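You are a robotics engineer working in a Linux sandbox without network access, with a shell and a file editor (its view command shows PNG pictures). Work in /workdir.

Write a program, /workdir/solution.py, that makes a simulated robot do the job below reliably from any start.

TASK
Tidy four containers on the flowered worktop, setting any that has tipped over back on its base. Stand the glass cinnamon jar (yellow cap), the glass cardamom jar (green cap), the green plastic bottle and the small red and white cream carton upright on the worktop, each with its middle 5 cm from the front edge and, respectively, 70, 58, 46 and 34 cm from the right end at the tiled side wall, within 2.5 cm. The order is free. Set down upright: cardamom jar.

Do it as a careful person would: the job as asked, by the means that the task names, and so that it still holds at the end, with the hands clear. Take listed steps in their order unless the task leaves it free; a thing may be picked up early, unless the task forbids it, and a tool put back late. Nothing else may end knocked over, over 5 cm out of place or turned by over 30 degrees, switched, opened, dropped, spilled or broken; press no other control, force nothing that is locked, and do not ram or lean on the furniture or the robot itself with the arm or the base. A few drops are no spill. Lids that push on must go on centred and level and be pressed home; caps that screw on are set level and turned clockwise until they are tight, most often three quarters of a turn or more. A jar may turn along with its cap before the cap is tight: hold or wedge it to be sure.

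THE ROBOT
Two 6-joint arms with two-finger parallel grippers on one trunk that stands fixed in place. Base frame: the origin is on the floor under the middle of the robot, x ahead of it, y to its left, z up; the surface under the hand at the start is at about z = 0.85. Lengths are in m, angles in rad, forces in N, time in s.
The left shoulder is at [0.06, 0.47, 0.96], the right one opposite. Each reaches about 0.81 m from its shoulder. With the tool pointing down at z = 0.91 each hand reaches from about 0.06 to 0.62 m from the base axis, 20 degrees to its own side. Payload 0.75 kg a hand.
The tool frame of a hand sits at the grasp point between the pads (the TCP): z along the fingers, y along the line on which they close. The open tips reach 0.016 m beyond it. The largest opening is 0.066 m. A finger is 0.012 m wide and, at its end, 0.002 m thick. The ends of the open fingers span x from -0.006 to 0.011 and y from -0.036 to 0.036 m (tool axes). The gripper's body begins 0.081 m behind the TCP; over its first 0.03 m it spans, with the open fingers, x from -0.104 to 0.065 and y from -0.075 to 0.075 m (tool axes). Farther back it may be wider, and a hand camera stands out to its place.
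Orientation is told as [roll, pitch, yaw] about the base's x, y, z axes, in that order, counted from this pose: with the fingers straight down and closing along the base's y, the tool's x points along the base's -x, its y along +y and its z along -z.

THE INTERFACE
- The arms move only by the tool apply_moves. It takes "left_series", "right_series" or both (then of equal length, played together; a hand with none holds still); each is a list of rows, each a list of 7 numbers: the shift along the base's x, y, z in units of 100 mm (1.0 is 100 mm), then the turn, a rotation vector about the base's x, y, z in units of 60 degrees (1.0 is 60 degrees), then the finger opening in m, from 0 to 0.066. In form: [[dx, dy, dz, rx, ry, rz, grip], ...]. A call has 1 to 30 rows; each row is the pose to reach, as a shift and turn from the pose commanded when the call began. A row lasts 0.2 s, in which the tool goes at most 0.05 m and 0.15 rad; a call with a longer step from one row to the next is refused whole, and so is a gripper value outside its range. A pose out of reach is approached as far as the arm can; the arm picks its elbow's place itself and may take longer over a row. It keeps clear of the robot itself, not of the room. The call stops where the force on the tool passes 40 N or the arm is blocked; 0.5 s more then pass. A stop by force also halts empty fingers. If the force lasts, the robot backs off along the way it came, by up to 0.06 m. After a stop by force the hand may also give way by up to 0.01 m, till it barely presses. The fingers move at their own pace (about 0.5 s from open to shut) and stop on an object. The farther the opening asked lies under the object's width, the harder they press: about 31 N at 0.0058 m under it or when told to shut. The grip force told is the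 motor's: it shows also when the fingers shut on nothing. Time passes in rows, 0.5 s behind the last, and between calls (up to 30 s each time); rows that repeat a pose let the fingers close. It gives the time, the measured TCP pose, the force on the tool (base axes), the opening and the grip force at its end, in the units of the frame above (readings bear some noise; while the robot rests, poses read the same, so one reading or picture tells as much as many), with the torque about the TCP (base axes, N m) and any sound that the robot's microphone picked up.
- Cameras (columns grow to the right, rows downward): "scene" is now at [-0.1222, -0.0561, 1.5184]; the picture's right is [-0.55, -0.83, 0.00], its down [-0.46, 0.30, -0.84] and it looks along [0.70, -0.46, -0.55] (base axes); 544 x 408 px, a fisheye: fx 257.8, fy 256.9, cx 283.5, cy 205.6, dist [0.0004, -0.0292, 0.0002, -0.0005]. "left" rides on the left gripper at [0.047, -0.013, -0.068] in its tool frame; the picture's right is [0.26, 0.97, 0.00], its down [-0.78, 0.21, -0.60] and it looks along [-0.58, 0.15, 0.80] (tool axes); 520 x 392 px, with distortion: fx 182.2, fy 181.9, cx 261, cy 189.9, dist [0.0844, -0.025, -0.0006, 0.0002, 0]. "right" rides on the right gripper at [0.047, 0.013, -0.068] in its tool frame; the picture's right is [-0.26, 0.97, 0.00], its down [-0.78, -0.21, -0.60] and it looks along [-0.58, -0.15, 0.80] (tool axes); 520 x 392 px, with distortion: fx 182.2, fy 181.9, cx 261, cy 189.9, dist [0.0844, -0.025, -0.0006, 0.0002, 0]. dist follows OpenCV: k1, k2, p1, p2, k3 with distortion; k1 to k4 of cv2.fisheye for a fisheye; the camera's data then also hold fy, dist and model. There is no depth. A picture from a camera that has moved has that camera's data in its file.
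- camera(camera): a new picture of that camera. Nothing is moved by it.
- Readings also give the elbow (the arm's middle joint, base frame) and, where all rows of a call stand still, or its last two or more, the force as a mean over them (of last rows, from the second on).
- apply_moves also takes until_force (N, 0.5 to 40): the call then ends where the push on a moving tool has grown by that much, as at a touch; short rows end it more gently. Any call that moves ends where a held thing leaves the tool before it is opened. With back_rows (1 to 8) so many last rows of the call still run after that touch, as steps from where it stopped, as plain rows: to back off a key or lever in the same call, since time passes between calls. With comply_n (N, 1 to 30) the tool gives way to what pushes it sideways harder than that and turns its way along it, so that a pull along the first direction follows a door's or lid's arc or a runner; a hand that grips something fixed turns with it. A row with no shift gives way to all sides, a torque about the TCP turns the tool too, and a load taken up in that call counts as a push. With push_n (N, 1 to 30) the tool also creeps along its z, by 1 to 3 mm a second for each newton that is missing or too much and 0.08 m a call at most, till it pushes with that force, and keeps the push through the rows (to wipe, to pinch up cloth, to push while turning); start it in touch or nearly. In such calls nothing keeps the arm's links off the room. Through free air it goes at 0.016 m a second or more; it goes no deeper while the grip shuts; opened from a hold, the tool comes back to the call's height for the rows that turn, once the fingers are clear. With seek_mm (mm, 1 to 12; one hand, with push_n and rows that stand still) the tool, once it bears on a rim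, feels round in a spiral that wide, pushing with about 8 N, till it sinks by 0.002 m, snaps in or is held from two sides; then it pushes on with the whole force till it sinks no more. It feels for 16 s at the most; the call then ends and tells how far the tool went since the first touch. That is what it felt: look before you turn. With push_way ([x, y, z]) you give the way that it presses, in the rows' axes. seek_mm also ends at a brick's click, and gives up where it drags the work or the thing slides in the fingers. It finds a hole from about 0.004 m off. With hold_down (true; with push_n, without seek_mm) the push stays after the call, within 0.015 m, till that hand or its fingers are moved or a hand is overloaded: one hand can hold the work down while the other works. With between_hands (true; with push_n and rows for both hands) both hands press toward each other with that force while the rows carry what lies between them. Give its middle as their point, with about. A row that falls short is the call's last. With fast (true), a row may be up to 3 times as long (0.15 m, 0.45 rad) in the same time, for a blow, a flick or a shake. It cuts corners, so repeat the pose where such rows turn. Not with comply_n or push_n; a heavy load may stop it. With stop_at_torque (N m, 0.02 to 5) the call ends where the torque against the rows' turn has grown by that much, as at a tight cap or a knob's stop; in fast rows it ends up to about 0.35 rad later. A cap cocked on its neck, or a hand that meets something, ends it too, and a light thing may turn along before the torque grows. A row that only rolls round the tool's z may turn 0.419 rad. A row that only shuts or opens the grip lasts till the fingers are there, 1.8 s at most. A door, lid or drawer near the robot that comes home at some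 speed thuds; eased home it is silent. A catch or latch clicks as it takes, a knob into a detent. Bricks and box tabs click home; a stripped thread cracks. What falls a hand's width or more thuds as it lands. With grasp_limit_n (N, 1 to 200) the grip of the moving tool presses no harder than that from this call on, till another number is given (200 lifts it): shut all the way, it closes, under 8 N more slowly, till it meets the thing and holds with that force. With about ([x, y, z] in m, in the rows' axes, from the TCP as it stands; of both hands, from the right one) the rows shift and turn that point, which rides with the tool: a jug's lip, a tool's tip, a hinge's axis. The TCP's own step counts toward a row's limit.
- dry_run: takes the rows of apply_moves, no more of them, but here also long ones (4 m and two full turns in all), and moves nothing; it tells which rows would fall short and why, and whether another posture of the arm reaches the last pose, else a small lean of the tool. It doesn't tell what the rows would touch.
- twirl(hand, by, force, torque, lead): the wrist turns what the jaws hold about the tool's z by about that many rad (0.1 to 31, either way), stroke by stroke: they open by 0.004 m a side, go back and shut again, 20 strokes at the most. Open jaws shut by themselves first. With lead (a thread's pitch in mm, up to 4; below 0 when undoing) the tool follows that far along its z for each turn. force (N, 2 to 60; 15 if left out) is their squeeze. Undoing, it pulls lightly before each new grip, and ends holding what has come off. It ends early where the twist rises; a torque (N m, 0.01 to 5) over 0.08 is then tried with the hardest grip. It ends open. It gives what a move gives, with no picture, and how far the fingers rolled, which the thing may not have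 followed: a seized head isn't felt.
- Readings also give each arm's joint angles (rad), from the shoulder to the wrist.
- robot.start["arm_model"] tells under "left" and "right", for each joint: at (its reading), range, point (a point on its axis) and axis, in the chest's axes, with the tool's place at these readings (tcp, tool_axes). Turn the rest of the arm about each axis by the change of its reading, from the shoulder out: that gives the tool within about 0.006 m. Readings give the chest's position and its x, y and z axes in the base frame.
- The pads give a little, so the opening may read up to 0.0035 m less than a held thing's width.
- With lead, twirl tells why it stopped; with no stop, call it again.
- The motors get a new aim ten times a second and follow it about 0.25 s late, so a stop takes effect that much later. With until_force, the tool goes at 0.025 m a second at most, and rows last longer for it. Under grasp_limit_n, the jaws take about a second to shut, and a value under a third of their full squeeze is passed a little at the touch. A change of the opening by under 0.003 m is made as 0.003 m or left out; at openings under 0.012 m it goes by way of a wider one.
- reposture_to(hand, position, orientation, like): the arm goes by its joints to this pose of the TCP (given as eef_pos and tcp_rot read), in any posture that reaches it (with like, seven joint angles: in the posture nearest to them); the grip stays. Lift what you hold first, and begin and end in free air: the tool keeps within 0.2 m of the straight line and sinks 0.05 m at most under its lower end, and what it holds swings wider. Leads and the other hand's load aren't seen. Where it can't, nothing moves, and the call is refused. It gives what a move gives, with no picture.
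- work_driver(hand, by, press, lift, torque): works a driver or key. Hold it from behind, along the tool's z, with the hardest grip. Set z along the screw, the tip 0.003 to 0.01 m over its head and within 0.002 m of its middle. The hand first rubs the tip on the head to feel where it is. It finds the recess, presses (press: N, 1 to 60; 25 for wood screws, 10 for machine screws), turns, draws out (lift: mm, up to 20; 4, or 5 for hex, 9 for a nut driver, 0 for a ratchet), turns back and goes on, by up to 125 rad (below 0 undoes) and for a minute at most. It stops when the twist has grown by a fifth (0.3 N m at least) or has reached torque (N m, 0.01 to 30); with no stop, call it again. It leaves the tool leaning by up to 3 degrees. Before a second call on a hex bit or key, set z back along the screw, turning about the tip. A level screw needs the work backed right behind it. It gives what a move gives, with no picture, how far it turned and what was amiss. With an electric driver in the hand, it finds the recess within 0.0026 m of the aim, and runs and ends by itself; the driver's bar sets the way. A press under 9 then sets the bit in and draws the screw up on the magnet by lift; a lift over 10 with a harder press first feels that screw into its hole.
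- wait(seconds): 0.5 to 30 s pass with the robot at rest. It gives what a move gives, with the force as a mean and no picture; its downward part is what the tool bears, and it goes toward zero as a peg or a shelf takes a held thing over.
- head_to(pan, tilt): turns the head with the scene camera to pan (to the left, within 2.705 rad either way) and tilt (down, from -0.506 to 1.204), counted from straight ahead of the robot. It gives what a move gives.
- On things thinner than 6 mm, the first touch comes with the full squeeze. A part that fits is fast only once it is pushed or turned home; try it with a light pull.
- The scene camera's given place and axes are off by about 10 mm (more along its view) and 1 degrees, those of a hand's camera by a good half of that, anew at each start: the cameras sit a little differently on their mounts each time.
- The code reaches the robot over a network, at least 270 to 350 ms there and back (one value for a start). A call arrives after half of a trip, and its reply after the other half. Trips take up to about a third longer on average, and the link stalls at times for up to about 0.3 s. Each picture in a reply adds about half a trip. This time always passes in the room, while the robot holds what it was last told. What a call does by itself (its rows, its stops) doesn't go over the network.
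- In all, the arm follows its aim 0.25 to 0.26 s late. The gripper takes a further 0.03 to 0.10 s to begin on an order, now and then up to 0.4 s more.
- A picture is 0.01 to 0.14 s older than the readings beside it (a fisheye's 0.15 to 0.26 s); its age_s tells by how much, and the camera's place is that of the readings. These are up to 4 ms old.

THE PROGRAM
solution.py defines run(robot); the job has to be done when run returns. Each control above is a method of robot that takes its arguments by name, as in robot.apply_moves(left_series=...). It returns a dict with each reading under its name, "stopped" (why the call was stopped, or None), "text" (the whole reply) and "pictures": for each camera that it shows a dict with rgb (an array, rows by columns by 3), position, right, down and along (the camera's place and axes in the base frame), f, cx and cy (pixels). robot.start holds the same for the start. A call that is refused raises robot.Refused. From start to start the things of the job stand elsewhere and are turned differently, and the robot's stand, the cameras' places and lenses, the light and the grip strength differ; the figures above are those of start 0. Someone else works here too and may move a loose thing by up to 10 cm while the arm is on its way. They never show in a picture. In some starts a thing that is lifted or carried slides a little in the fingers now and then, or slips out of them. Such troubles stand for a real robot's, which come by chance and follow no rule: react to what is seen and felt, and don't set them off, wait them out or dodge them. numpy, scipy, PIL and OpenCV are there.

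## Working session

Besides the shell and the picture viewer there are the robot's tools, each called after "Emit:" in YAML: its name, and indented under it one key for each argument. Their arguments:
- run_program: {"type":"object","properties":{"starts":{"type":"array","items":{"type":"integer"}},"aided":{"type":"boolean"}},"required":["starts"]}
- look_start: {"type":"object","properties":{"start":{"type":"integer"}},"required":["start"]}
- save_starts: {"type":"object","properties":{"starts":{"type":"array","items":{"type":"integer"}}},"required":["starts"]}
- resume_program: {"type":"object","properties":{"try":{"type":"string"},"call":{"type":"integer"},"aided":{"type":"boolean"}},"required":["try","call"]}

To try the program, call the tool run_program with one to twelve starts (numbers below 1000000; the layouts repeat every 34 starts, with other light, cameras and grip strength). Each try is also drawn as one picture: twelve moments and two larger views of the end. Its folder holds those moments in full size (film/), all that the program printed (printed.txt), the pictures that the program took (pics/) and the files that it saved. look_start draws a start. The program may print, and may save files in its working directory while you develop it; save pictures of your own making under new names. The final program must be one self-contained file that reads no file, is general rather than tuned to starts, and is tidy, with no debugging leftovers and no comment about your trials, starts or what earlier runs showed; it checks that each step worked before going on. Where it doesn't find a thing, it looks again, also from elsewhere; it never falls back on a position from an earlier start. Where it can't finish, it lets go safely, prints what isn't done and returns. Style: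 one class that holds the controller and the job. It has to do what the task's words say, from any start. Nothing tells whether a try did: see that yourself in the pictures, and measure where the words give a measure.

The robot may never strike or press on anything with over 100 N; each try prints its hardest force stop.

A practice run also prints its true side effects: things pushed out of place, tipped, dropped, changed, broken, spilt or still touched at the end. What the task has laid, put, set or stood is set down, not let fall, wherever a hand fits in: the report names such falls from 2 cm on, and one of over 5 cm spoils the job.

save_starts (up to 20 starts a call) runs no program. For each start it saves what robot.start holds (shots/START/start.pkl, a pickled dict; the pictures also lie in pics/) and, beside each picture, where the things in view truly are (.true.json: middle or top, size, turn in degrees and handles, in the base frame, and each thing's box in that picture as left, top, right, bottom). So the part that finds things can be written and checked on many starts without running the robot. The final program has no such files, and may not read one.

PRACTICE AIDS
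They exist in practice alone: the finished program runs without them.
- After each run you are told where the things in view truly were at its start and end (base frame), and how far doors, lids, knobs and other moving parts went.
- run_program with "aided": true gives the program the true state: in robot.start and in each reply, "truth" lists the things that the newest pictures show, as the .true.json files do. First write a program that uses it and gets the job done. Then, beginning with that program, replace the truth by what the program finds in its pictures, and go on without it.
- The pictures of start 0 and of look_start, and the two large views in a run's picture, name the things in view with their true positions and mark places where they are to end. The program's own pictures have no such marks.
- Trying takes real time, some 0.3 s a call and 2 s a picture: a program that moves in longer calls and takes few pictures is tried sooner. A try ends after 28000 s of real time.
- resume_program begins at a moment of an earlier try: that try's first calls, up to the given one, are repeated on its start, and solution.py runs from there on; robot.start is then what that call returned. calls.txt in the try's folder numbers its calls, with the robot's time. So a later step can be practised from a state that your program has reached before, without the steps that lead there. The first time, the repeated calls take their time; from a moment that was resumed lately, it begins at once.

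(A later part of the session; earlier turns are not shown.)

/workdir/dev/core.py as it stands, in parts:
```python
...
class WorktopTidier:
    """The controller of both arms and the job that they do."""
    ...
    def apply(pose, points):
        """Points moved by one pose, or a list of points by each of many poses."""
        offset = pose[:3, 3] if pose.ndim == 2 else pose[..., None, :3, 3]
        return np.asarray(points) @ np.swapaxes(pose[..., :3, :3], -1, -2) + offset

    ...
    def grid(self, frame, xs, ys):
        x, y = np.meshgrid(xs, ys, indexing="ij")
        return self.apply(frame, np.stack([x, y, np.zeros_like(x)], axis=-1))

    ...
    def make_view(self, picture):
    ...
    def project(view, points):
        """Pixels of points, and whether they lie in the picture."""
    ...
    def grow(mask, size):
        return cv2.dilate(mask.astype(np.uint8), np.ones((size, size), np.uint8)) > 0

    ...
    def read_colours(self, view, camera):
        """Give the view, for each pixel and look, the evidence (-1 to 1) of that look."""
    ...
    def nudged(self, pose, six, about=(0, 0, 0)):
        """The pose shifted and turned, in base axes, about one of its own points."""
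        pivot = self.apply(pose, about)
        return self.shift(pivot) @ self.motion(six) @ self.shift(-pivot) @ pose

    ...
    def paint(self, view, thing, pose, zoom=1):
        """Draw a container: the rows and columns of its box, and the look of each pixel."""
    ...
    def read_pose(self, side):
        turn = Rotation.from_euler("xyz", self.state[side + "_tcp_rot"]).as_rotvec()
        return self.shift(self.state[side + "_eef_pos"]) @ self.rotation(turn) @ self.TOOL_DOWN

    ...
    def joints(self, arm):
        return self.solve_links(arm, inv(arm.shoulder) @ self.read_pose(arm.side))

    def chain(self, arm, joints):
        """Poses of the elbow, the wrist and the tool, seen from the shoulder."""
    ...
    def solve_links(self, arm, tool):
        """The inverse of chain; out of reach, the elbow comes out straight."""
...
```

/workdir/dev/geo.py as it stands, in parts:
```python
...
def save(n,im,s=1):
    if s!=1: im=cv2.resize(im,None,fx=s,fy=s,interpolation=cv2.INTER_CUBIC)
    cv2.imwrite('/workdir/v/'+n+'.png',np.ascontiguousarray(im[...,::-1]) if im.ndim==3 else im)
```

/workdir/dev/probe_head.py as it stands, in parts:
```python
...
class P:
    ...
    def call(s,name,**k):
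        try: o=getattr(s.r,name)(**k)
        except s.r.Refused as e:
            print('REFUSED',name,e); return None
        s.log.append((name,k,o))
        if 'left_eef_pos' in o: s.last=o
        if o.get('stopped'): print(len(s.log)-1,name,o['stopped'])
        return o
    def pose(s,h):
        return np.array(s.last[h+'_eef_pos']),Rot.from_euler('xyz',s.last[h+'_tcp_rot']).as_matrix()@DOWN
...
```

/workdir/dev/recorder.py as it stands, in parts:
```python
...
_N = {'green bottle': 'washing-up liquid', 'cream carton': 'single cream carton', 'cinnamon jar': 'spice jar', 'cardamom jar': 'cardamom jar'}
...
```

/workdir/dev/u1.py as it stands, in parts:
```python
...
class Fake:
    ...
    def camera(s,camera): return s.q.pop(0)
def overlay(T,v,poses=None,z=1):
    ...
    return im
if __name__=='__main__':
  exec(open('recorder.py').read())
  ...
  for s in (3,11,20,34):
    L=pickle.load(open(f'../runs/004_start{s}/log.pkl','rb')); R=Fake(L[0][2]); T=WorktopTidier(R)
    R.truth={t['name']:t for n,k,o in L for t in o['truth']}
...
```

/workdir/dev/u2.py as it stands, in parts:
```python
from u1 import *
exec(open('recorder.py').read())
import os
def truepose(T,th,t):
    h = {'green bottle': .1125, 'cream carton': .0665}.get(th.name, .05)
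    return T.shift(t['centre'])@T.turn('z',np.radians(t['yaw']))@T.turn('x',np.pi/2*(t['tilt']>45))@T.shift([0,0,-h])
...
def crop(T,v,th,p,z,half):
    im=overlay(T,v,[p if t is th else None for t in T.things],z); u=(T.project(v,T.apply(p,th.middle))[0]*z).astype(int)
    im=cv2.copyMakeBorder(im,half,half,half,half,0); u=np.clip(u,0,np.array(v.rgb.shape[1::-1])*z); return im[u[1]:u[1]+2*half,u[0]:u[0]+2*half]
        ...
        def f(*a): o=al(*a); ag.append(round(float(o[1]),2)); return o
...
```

```bash
cd /workdir; cut -c1-420 runs/006_start3/trace.txt
```

```text
[14] measure_worktop True [221, -668] 2 mount [11, -9, -9, 12, 12, -4] cpu 3
[15] survey green [378, -289, 875] y-91 t90 (err [0, 2, 0] y-1 true t90) e21 | cream [435, -485, 916] y-7 t0 (err [0, 3, 0] y-8 true t0) e5 | cinnamon [358, 55, 871] y-88 t90 (err [-3, 3, -1] y2 true t90) e5 | cardamom [362, -97, 871] y-87 t90 (err [2, 5, -1] y3 true t90) e3 
[15] next_move cinnamon jar left cost 0.45 spot [269, 32] lean 45 t=11.9 
[21] hand_view left agree 0.96 d [-3, -4, -2, -6, -41, 36] 
[21] hand_view left agree 0.95 d [0, -5, -1, 10, 4, 1] 
[25] still_there True cinnamon [359, 54, 871] y-89 t90 (err [-2, 2, -1] y1 true t90) e17 e0 
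[26] reach True off [0, 0, -2] z 0.9150 F [-0.3, -3.3, 5.3] 
[28] still_there True cinnamon [362, 56, 871] y-87 t90 (err [1, 4, -1] y3 true t90) e29 e0 
[32] reach True off [-4, 3, -5] z 0.8704 F [0.9, -0.7, 2.7] 
[33] set_grip 0.0405 33.0 N 
[37] hand_view left agree 0.91 d [-5, -3, 4, 27, -47, 1] 
[38] check_hold cinnamon [271, 28, 919] y-56 t6 (err [-5, -1, 4] y71 true t5) e64 e3 tcp in thing [0, 2, 57] lean 50 w 0.0403 
[39] reach True off [-2, 2, -1] z 0.9138 F [1.0, -2.1, 3.2] 
[40] reach True off [2, -2, 5] z 0.9123 F [-11.7, 12.7, 3.4] 
[41] reach True off [0, -1, 3] z 0.9119 F [13.9, -11.9, 0.4] 
[42] reach True off [0, -1, 3] z 0.9117 F [-10.3, 7.1, 6.9] 
[43] set_grip 0.066 0.0 N 
[46] survey green [379, -289, 875] y-91 t90 (err [1, 2, 0] y-1 true t90) e21 | cream [435, -485, 916] y-7 t0 (err [0, 3, 0] y-8 true t0) e5 | cinnamon [270, 57, 871] y63 t90 (err [-3, 30, -29] y-171 true t0) e5 | cardamom [362, -97, 871] y-86 t90 (err [2, 5, -1] y4 true t90) e2 
[46] next_move cinnamon jar left cost 0.68 spot [269, 32] lean 75 t=95.3 
[50] still_there False cinnamon [268, 68, 871] y51 t90 (err [0, 41, -30] y177 true t6) e-4 e4 
[50] pick FAILED 
[52] survey green [379, -289, 875] y-91 t90 (err [1, 2, 0] y-1 true t90) e21 | cream [435, -485, 916] y-7 t0 (err [0, 3, 0] y-8 true t0) e5 | cinnamon [272, 60, 871] y61 t90 (err [-1, 33, -29] y-173 true t0) e4 | cardamom [362, -97, 871] y-87 t90 (err [2, 5, -1] y3 true t90) e3 
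[52] next_move cinnamon jar left cost 0.70 spot [269, 32] lean 75 t=110.4 
[56] still_there False cinnamon [271, 66, 871] y51 t90 (err [1, 40, -30] y177 true t4) e-9 e4 
[56] pick FAILED 
[58] survey green [379, -289, 875] y-91 t90 (err [1, 2, 0] y-1 true t90) e21 | cream [435, -485, 916] y-7 t0 (err [0, 3, 0] y-8 true t0) e5 | cinnamon [271, 59, 871] y61 t90 (err [-2, 32, -29] y-173 true t0) e5 | cardamom [362, -97, 871] y-86 t90 (err [2, 5, -1] y4 true t90) e3 
[58] next_move cardamom jar right cost 0.11 spot [269, -88] lean 45 t=125.6 
[64] hand_view right agree 0.95 d [2, -1, 0, -26, -3, 13] 
[64] hand_view right agree 0.93 d [2, 2, 0, -7, 4, -3] 
[68] still_there True cardamom [359, -94, 871] y-84 t90 (err [-1, 8, -1] y6 true t90) e13 e0 
[69] reach True off [0, -2, -1] z 0.9161 F [-1.1, 1.4, 6.5] 
[71] hand_view right agree 0.77 d [0, 0, 0, 0, 0, 0] 
[71] still_there True cardamom [362, -98, 871] y-87 t90 (err [2, 4, -1] y3 true t90) e33 e-0 
[72] reach True off [1, 1, 0] z 0.8755 F [-6.1, -11.4, 3.6] 
[73] set_grip 0.0422 33.3 N 
[77] hand_view right agree 0.47 d [0, 0, 0, 0, 0, 0] 
[78] check_hold cardamom [269, -90, 908] y-101 t2 (err [0, 1, -3] y28 true t4) e100 e3 tcp in thing [0, 5, 59] lean 47 w 0.0422 
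[79] reach True off [-1, 0, 0] z 0.9166 F [-15.6, -14.5, -0.7] 
[80] reach True off [1, 1, 0] z 0.9087 F [-3.4, -3.6, 2.3] 
[81] reach True off [0, 0, 0] z 0.9061 F [4.4, 4.4, 6.7] 
[82] reach True off [-1, 0, 3] z 0.9058 F [13.8, 8.6, 11.0] 
[83] reach True off [-1, 0, 3] z 0.9057 F [-7.7, -11.0, 9.8] 
[84] set_grip 0.066 0.0 N 
[88] survey green [379, -289, 875] y-91 t90 (err [1, 2, 0] y-1 true t90) e21 | cream [435, -485, 916] y-6 t0 (err [0, 3, 0] y-7 true t0) e5 | cinnamon [270, 57, 871] y63 t90 (err [-3, 30, -29] y-171 true t0) e5 | cardamom [267, -91, 897] y-101 t0 (err [-2, 1, -3] y28 true t0) e2 
[88] next_move green bottle right cost 0.82 spot [270, -208] lean 45 t=190.7 
[92] hand_view right agree 0.65 d [0, 0, 0, 0, 0, 0] 
[92] still_there False green [309, -260, 875] y129 t90 (err [-26, -11, 0] y-140 true t90) e8 e11 
[92] pick FAILED 
[94] survey green [333, -247, 875] y-92 t90 (err [-2, 2, 0] y-1 true t90) e22 | cream [435, -484, 916] y-7 t0 (err [0, 4, 0] y-8 true t0) e5 | cinnamon [269, 57, 871] y65 t90 (err [-4, 30, -29] y-169 true t0) e5 | cardamom [267, -91, 897] y-101 t0 (err [-2, 1, -3] y28 true t0) e2 
[94] next_move green bottle right cost 0.54 spot [270, -208] lean 45 t=204.2 
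[98] hand_view right agree 0.80 d [0, 0, 0, 0, 0, 0] 
[98] still_there True green [335, -247, 875] y-92 t90 (err [0, 2, 0] y-1 true t90) e13 e18 
[99] reach True off [0, -1, 1] z 0.9208 F [-2.0, 1.7, 7.8] 
[101] still_there True green [335, -248, 875] y-91 t90 (err [0, 1, 0] y-0 true t90) e11 e19 
[102] reach True off [0, 1, 0] z 0.8790 F [-0.7, 3.7, 7.9] 
[103] set_grip 0.0301 32.6 N 
[107] hand_view right agree 0.81 d [0, 0, 0, 0, 0, 0] 
[108] check_hold green [261, -204, 965] y-136 t8 (err [-2, 1, -1] y4 true t8) e-2 e29 tcp in thing [0, 3, 207] lean 37 w 0.0299 
[111] hand_view right agree 0.76 d [0, 0, 0, 0, 0, 0] 
[112] check_hold green [270, -209, 974] y-136 t0 (err [-1, 0, -2] y4 true t0) e-2 e22 tcp in thing [0, 2, 207] lean 37 w 0.0299 
[113] reach True off [-1, 0, 2] z 1.0672 F [-1.1, -0.3, -1.0] 
[114] reach True off [0, -1, 1] z 1.0583 F [1.3, 0.9, 2.4] 
[115] reach True off [0, 0, 1] z 1.0558 F [4.3, -0.6, 5.2] 
[116] reach True off [0, 1, 3] z 1.0556 F [6.0, 0.9, 12.6] 
[117] reach True off [0, 1, 3] z 1.0554 F [7.5, 1.5, 16.2] 
[118] set_grip 0.066 0.0 N 
[121] survey green [270, -208, 962] y38 t0 (err [-2, 1, 0] y-2 true t0) e21 | cream [435, -484, 916] y-7 t0 (err [0, 4, 0] y-8 true t0) e5 | cinnamon [270, 58, 872] y63 t90 (err [-3, 31, -28] y-171 true t0) e5 | cardamom [265, -91, 900] y25 t0 (err [-4, 1, 0] y-26 true t0) e2 
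[121] next_move cream carton right cost 0.17 spot [270, -328] lean 0 t=271.1 
[125] still_there True cream [435, -487, 916] y1 t0 (err [0, 1, 0] y-0 true t0) e79 e4 
[126] reach True off [-1, 1, -1] z 0.9850 F [2.6, -1.0, 6.7] 
[128] still_there True cream [435, -487, 916] y3 t0 (err [0, 1, 0] y2 true t0) e95 e5 
[131] reach True off [-1, 1, 1] z 0.9419 F [2.1, -1.1, -7.4] 
[132] set_grip 0.0539 9.7 N 
[135] hand_view right agree 0.87 d [0, 1, 2, -2, 10, 0] 
[136] check_hold cream [268, -330, 927] y3 t3 (err [0, 0, 1] y1 true t0) e98 e4 tcp in thing [0, 0, 92] lean 3 w 0.0539 
[137] reach True off [1, 0, 1] z 0.9508 F [12.4, 10.4, -1.2] 
[138] reach True off [1, 0, 2] z 0.9439 F [3.6, 2.1, 7.4] 
[139] reach True off [1, 1, 2] z 0.9430 F [0.5, -0.2, 10.7] 
[140] reach True off [0, 1, 3] z 0.9427 F [0.6, 2.0, 11.8] 
[141] set_grip 0.066 0.0 N 
[144] survey green [271, -208, 962] y38 t0 (err [-1, 1, 0] y-2 true t0) e21 | cream [271, -323, 916] y-12 t0 (err [-1, 3, 0] y-14 true t0) e8 | cinnamon [271, 59, 871] y62 t90 (err [-2, 32, -29] y-172 true t0) e4 | cardamom [265, -91, 900] y23 t0 (err [-4, 1, 0] y-28 true t0) e2 
[144] next_move cinnamon jar left cost 1.49 spot [269, 32] lean 75 t=323.0 
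[148] still_there False cinnamon [269, 65, 871] y48 t90 (err [1, 41, -31] y174 true t7) e-10 e4 
[148] pick FAILED 
[150] survey green [271, -208, 962] y35 t0 (err [-1, 1, -1] y-5 true t0) e21 | cream [271, -323, 916] y-12 t0 (err [-1, 3, 0] y-14 true t0) e8 | cinnamon [271, 60, 871] y62 t90 (err [-2, 33, -29] y-172 true t0) e4 | cardamom [265, -91, 900] y25 t0 (err [-4, 1, 0] y-26 true t0) e2 
[150] next_move cinnamon jar left cost 1.21 spot [269, 32] lean 75 t=338.2 
[154] still_there False cinnamon [273, 65, 871] y53 t90 (err [1, 38, -29] y179 true t1) e-6 e3 
[154] pick FAILED 
[156] survey green [271, -208, 962] y35 t0 (err [-1, 1, -1] y-5 true t0) e21 | cream [271, -323, 916] y-11 t0 (err [-1, 3, 0] y-13 true t0) e8 | cinnamon [271, 59, 871] y63 t90 (err [-2, 32, -29] y-171 true t0) e4 | cardamom [266, -91, 900] y23 t0 (err [-3, 1, 0] y-28 true t0) e2 
[156] next_move cinnamon jar left cost 1.30 spot [269, 32] lean 75 t=353.0 
[160] still_there False cinnamon [271, 64, 871] y51 t90 (err [1, 39, -30] y177 true t4) e-6 e4 
[160] pick FAILED 
[162] survey green [271, -208, 962] y38 t0 (err [-1, 1, 0] y-2 true t0) e21 | cream [271, -323, 916] y-11 t0 (err [-1, 3, 0] y-13 true t0) e8 | cinnamon [271, 60, 871] y61 t90 (err [-2, 33, -29] y-173 true t0) e4 | cardamom [265, -91, 900] y23 t0 (err [-4, 1, 0] y-28 true t0) e2 
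[162] next_move cinnamon jar left cost 1.66 spot [269, 32] lean 75 t=368.0 
[166] still_there False cinnamon [271, 63, 871] y58 t90 (err [-2, 36, -29] y-176 true t0) e-7 e3 
[166] pick FAILED 
[168] survey green [271, -208, 962] y36 t0 (err [-1, 1, 0] y-4 true t0) e21 | cream [271, -323, 916] y-11 t0 (err [-1, 3, 0] y-13 true t0) e9 | cinnamon [271, 59, 871] y62 t90 (err [-2, 32, -29] y-172 true t0) e5 | cardamom [266, -89, 900] y23 t0 (err [-3, 3, 0] y-28 true t0) e2 
[168] next_move cinnamon jar left cost 3.65 spot [269, 32] lean 75 t=382.7 
[172] still_there False cinnamon [272, 66, 871] y51 t90 (err [3, 40, -30] y177 true t4) e-6 e4 
[172] pick FAILED 
[174] survey green [271, -208, 962] y38 t0 (err [-1, 1, -1] y-2 true t0) e21 | cream [270, -323, 916] y-11 t0 (err [-2, 3, 0] y-13 true t0) e8 | cinnamon [270, 59, 871] y63 t90 (err [-3, 32, -29] y-171 true t0) e5 | cardamom [265, -91, 900] y25 t0 (err [-4, 1, 0] y-26 true t0) e2 
[174] next_move cinnamon jar left cost 1.77 spot [269, 32] lean 75 t=398.2 
[178] still_there False cinnamon [272, 64, 871] y52 t90 (err [2, 38, -30] y178 true t4) e-5 e4 
[178] pick FAILED 
[180] survey green [271, -208, 962] y36 t0 (err [-1, 1, 0] y-4 true t0) e21 | cream [271, -323, 916] y-11 t0 (err [-1, 3, 0] y-13 true t0) e8 | cinnamon [271, 60, 871] y62 t90 (err [-2, 33, -29] y-172 true t0) e4 | cardamom [266, -89, 900] y22 t0 (err [-3, 3, 0] y-29 true t0) e2 
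[180] next_move cinnamon jar left cost 1.45 spot [269, 32] lean 75 t=413.5 
[184] still_there False cinnamon [273, 62, 871] y53 t90 (err [1, 37, -30] y179 true t3) e-10 e3 
[184] pick FAILED 
[186] survey green [271, -208, 962] y36 t0 (err [-1, 1, -1] y-4 true t0) e21 | cream [271, -323, 916] y-11 t0 (err [-1, 3, 0] y-13 true t0) e8 | cinnamon [272, 60, 871] y61 t90 (err [-1, 33, -29] y-173 true t0) e4 | cardamom [266, -91, 900] y22 t0 (err [-3, 1, 0] y-29 true t0) e2 
[186] next_move cinnamon jar left cost 0.82 spot [269, 32] lean 75 t=428.9 
[190] still_there False cinnamon [271, 64, 871] y53 t90 (err [0, 38, -30] y179 true t3) e-7 e4 
[190] pick FAILED 
[192] survey green [271, -208, 962] y38 t0 (err [-1, 1, -1] y-2 true t0) e21 | cream [271, -323, 916] y-11 t0 (err [-1, 3, 0] y-13 true t0) e9 | cinnamon [270, 59, 871] y63 t90 (err [-3, 32, -29] y-171 true t0) e4 | cardamom [266, -90, 900] y22 t0 (err [-3, 2, 0] y-29 true t0) e2 
[192] next_move cinnamon jar left cost 3.99 spot [269, 32] lean 75 t=444.0 
[196] still_there False cinnamon [272, 65, 871] y51 t90 (err [2, 39, -30] y177 true t4) e-6 e4 
[196] pick FAILED 
[198] survey green [271, -208, 962] y35 t0 (err [-1, 1, 0] y-5 true t0) e21 | cream [271, -323, 916] y-11 t0 (err [-1, 3, 0] y-13 true t0) e9 | cinnamon [270, 58, 871] y65 t90 (err [-3, 31, -29] y-169 true t0) e5 | cardamom [266, -89, 900] y25 t0 (err [-3, 3, 0] y-26 true t0) e2 
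[198] end t 459.2 cpu 51
```

View /workdir/runs/006_start3/film.png

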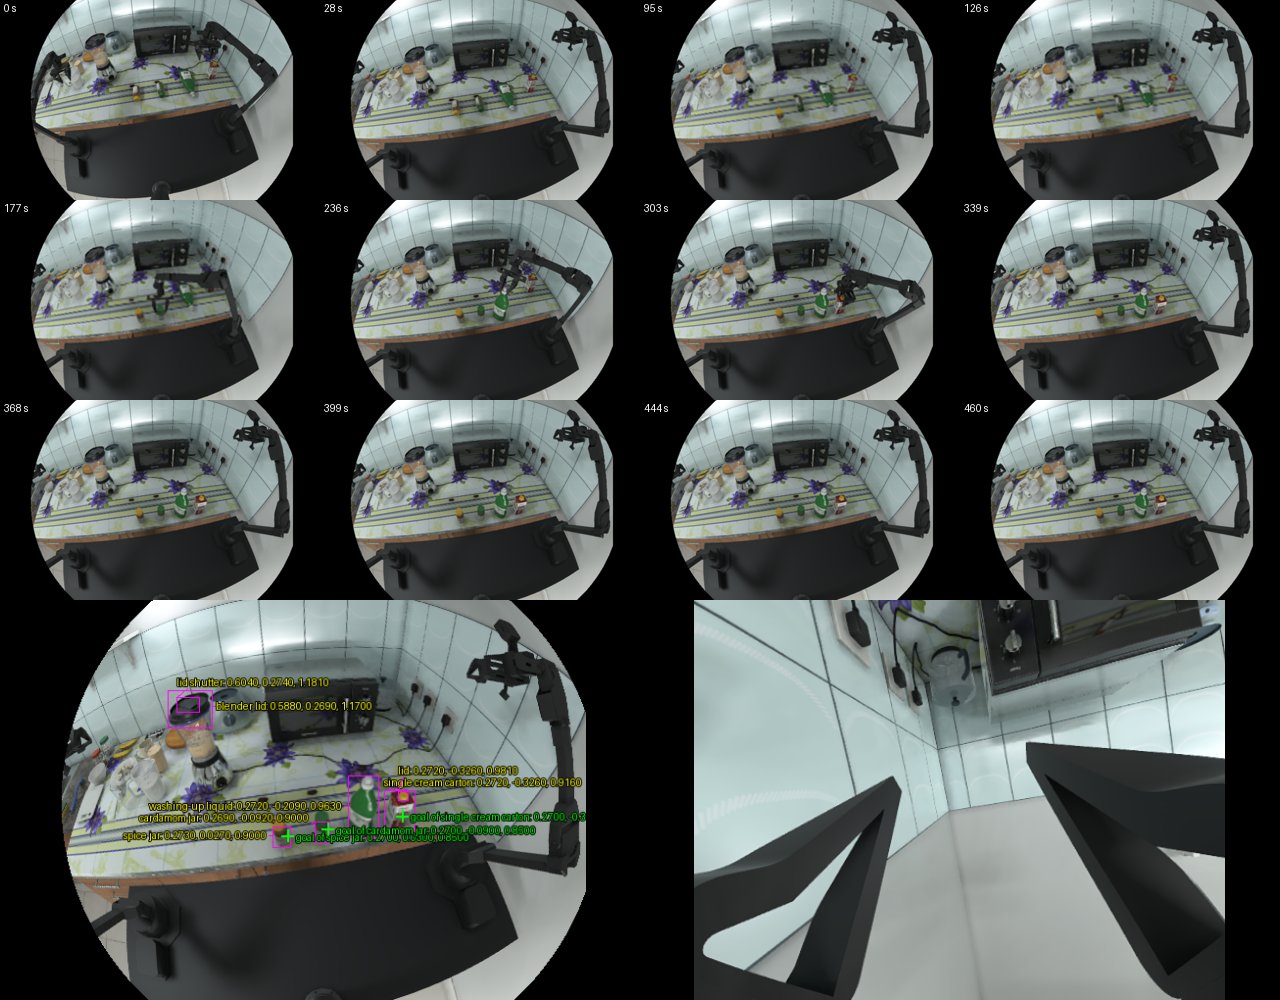

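```bash
cd /workdir/dev; cat > snap.py <<'E'
"snap.py RUN call[h|s] ... : overlays of what the program believed"
import sys,glob
from u1 import *
def load(run):
    d=glob.glob(f'/workdir/runs/{run}')[0]
    L,S,white,corner=pickle.load(open(d+'/log.pkl','rb'))[:4]; T=WorktopTidier(Fake(L[0][2])); T.white=white; T.corner=corner
    return T,L,S
if __name__=='__main__':
    T,L,S=load(sys.argv[1]); ims=[]
    for a in sys.argv[2:]:
        if '_' in a: T,L,S=load(a); continue
        for n,tag,v,poses in S:
            if n==int(a.rstrip('hs')) and (a[-1] not in 'hs' or v.fisheye==(a[-1]=='s')):
                if v.fisheye:
                    u=(T.project(v,T.apply(T.corner,[.16,.45,.04]))[0]*2).astype(int); im=overlay(T,v,poses,2)[u[1]-196:u[1]+196,u[0]-260:u[0]+260]
                else: im=overlay(T,v,poses,1)
                im=np.ascontiguousarray(im); cv2.putText(im,f'{n} {tag}',(3,14),0,.5,(255,255,0),1); ims.append(im)
    c=min(3,len(ims))
    while len(ims)%c: ims.append(ims[0]*0)
    save('a',np.vstack([np.hstack(ims[i:i+c]) for i in range(0,len(ims),c)]))
E
python3 snap.py 006_start3 28 38h 46 50h 71h 78 98h 108 128h
```

```text
(no output)
```

View /workdir/v/a.png

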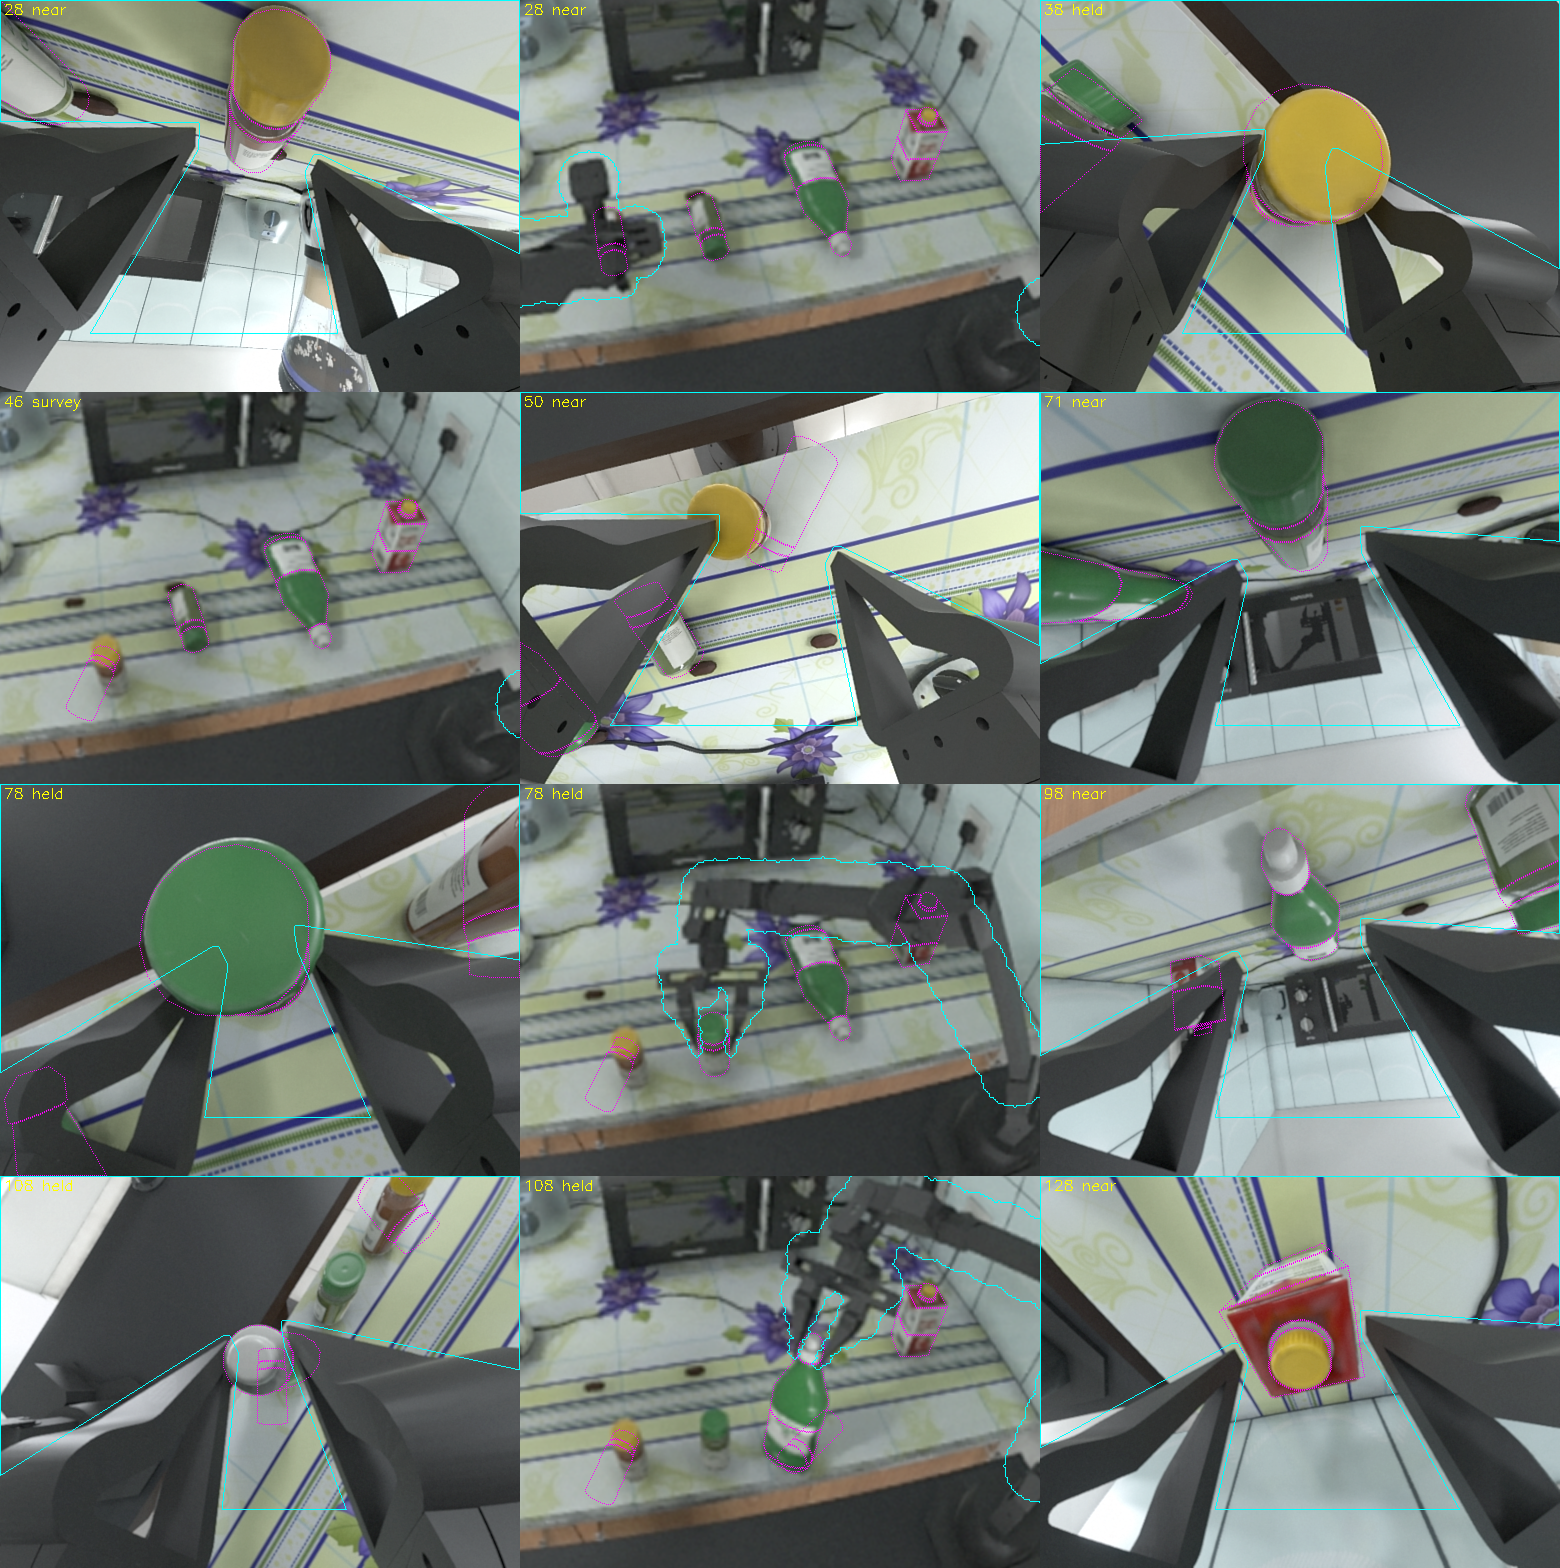

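```bash
cd /workdir/dev; cat > u3.py <<'E'
from snap import *
import u2
exec(open('recorder.py').read())
T,L,S=load('006_start3')
T.cells = T.grid(T.corner, np.arange(0, 0.49, T.CELL), np.arange(0, 1.15, T.CELL))
ims=[]
for n,tag,v,poses in S:
    if n in(15,198):
        tr={t['name']:t for t in L[n][2]['truth']}; T.read_colours(v,'scene'); row=[]
        for th,body in zip(T.things[2:],('brown','olive')):
            p=u2.truepose(T,th,tr[_N[th.name]]); row.append(u2.crop(T,v,th,p,6,130))
            e=np.dstack([v.evidence[...,T.LOOKS.index(k)]/(v.area+1e-9) for k in (body,th.key[0],body)])
            w=Record(**{**vars(v),'rgb':((e+1)*127).astype(np.uint8)}); row.append(u2.crop(T,w,th,p,6,130))
            r,c,l=T.paint(v,th,p); col=np.log(v.rgb[r,c]/T.white['scene']+.03); f=np.dstack([col[...,0]-col[...,1],col[...,:2].mean(-1)-col[...,2],np.exp(col.max(-1))])
            for k in np.unique(l)[1:]:
                m=~T.grow(l!=k,2); print(n,th.name,T.LOOKS[k],m.sum(),m.any() and np.percentile(f[m],[10,50,90],axis=0).T.round(2).tolist())
        ims.append(np.hstack(row))
save('a',np.vstack(ims))
E
python3 u3.py
```

```text
15 cinnamon jar yellow 133 [[0.12, 0.23, 0.26], [0.43, 0.93, 1.14], [0.74, 0.81, 1.13]]
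15 cinnamon jar clear 28 [[0.13, 0.26, 0.3], [0.24, 0.32, 0.46], [0.52, 0.56, 0.65]]
15 cinnamon jar brown 242 [[0.04, 0.09, 0.27], [0.01, 0.09, 0.28], [0.51, 0.76, 1.1]]
15 cardamom jar green 130 [[-0.47, -0.38, -0.11], [0.06, 0.17, 0.22], [0.34, 0.46, 0.57]]
15 cardamom jar clear 26 [[-0.14, -0.08, -0.03], [0.09, 0.12, 0.17], [0.38, 0.42, 0.49]]
15 cardamom jar olive 235 [[-0.08, -0.04, 0.03], [0.01, 0.15, 0.31], [0.46, 0.56, 1.08]]
198 cinnamon jar yellow 192 [[0.15, 0.24, 0.26], [0.48, 0.92, 1.01], [0.84, 1.07, 1.11]]
198 cinnamon jar clear 22 [[0.2, 0.3, 0.32], [0.28, 0.34, 0.43], [0.47, 0.52, 0.56]]
198 cinnamon jar brown 179 [[0.02, 0.05, 0.2], [0.05, 0.08, 0.23], [0.51, 0.61, 0.69]]
198 cardamom jar green 185 [[-0.6, -0.52, -0.22], [0.13, 0.21, 0.25], [0.5, 0.59, 0.64]]
198 cardamom jar clear 24 [[-0.12, -0.08, -0.04], [0.09, 0.18, 0.24], [0.41, 0.44, 0.49]]
198 cardamom jar olive 182 [[-0.04, 0.01, 0.03], [0.02, 0.05, 0.2], [0.45, 0.65, 0.73]]
```

View /workdir/v/a.png

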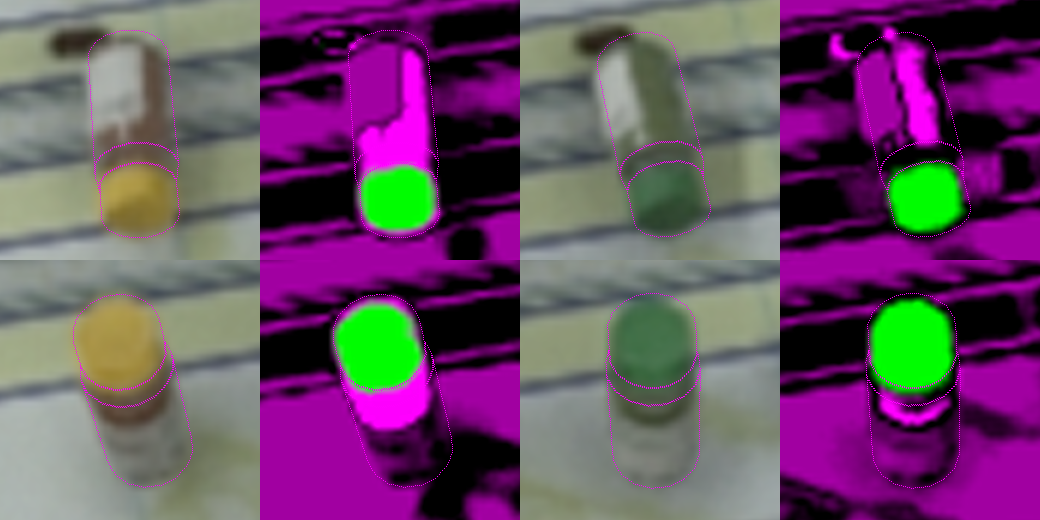

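```bash
cd /workdir/dev; cat > lag.py <<'E'
from snap import *
T,L,S=load(sys.argv[1]); lo,hi=int(sys.argv[2]),int(sys.argv[3])
mm=lambda a:' '.join('%4d'%x for x in np.round(np.asarray(a)*1000))
cmd={a.side:T.read_pose(a.side) for a in T.arms}; prev={a.side:(T.joints(a),)*2 for a in T.arms}
for a in T.arms: cmd[a.side][:3,:3]=T.TOOL_DOWN[:3,:3]
for i,(n,k,o) in enumerate(L):
    for a in T.arms:
        if n=='apply_moves' and a.side+'_series' in k:
            r=np.array(k[a.side+'_series'][-1]); cmd[a.side]=T.nudged(cmd[a.side],np.r_[r[:3]/10,r[3:6]*np.pi/3]); T.state=o
            q=T.joints(a); c=T.solve_links(a,inv(a.shoulder)@cmd[a.side])
            if lo<=i<=hi: print(i,a.side[0],'%2d'%len(k[a.side+'_series']),'dcmd',mm(c-prev[a.side][1]),'| dq',mm(q-prev[a.side][0]),'| lag',mm(c-q),'| r %.2f'%norm(T.chain(a,q)[1][:2,3]))
            prev[a.side]=(q,c)
        if n=='camera' and a.side in o['pictures'] and lo<=i<=hi:
            q=T.solve_links(a,inv(a.shoulder)@T.make_view(o['pictures'][a.side]).pose@inv(a.camera.pose)); print(i,'   creep',mm(q-prev[a.side][0]))
E
python3 lag.py 006_start3 22 43; python3 lag.py 006_start3 123 132
```

```text
22 l 13 dcmd -123  228  436  665 -596 -1478 | dq -123  219  439  656 -598 -1468 | lag    2    6    2    6  -13   -8 | r 0.44
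23 l  5 dcmd   -1    5  -33    9   20   13 | dq   -1    6  -20   11   15    3 | lag    2    5  -11    3   -8    2 | r 0.44
25    creep   -1    1    1    2    0   -4
26 l 10 dcmd   41   72   44   42  -98  -60 | dq   35   73   28   43  -89  -61 | lag    8    3    5    3  -16    3 | r 0.44
28    creep   -1    1    2    1    1   -4
29 l  9 dcmd   39   97  -36   43  -51  -71 | dq   42   98  -23   42  -56  -65 | lag    6    3   -8    3  -12   -3 | r 0.45
30 l  5 dcmd    0    0   26    0   13   -6 | dq    1    0   15   -1    7   -5 | lag    5    3    2    4   -6   -4 | r 0.45
31 l  5 dcmd  -11    0  -27    0  -12    0 | dq   -6    0  -13    4   -6   -3 | lag    0    3  -11    0  -12   -1 | r 0.45
32 l  5 dcmd    0    0   24  -11   11    0 | dq   -3    0   19   -5    3   -8 | lag    3    4   -7   -5   -4    7 | r 0.45
33 l  4 dcmd    0    0    0    0    0    0 | dq   -1    3   -3   -2    5    0 | lag    4    1   -3   -3   -9    7 | r 0.45
34 l 19 dcmd  120 -169 -126 -686  293   95 | dq  117 -130 -124 -681  298   95 | lag    7  -38   -6   -8  -15    7 | r 0.46
35 l 19 dcmd  276  215 -172 -1066  182  579 | dq  276  176 -172 -1054  169  566 | lag    6    1   -6  -21   -2   21 | r 0.50
37    creep    1    0   -1    0    0   -1
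39 l  6 dcmd   28   36   47  -83   22   69 | dq   28   29   42  -83   16   72 | lag    6    8   -1  -21    5   19 | r 0.49
40 l  5 dcmd    0   18  -25   -3  -17   13 | dq    4   16  -18  -12   -2    7 | lag    3   10   -8  -12  -10   24 | r 0.50
41 l  5 dcmd  -10  -39   30   18   -3    1 | dq   -4   -8   12    6   -6   15 | lag   -3  -20    9    1   -6   11 | r 0.50
42 l  5 dcmd    8   44  -23    4   13  -24 | dq    0    4   -6    3    6  -23 | lag    5   20   -7    2    1    9 | r 0.50
43 l  4 dcmd    0    0    0    0    0    0 | dq    1   12   -1   11    2   -1 | lag    4    8   -6   -9    0   10 | r 0.50
123 r  5 dcmd    0    8  -34  -13    9  -11 | dq   -1   12  -24  -12   13    1 | lag   -3    2   -1    6  -14   -8 | r 0.38
125    creep   -5    3   -5    2    2   -6
126 r 10 dcmd   -1   14  143   12 -148 -138 | dq   -1   10  132    8 -143 -131 | lag   -4    6   10   10  -19  -15 | r 0.37
128    creep   -3    4   -2    0    1   -4
129 r  9 dcmd   -2   47   93    1 -142  -51 | dq   -1   48   89    5 -140  -55 | lag   -5    5   14    7  -20  -10 | r 0.37
130 r  5 dcmd    0  -32    7  -12    0   15 | dq   -1    1   12  -11   -5    7 | lag   -3  -28    9    5  -16   -2 | r 0.37
131 r  5 dcmd    0   -4  -24   15   11    0 | dq    0   -4   -8   10   11    2 | lag   -4  -28   -7   10  -15   -4 | r 0.37
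132 r  4 dcmd    0    0    0    0    0    0 | dq    0   -3   -4    3    1   -1 | lag   -4  -25   -3    8  -16   -4 | r 0.37
```

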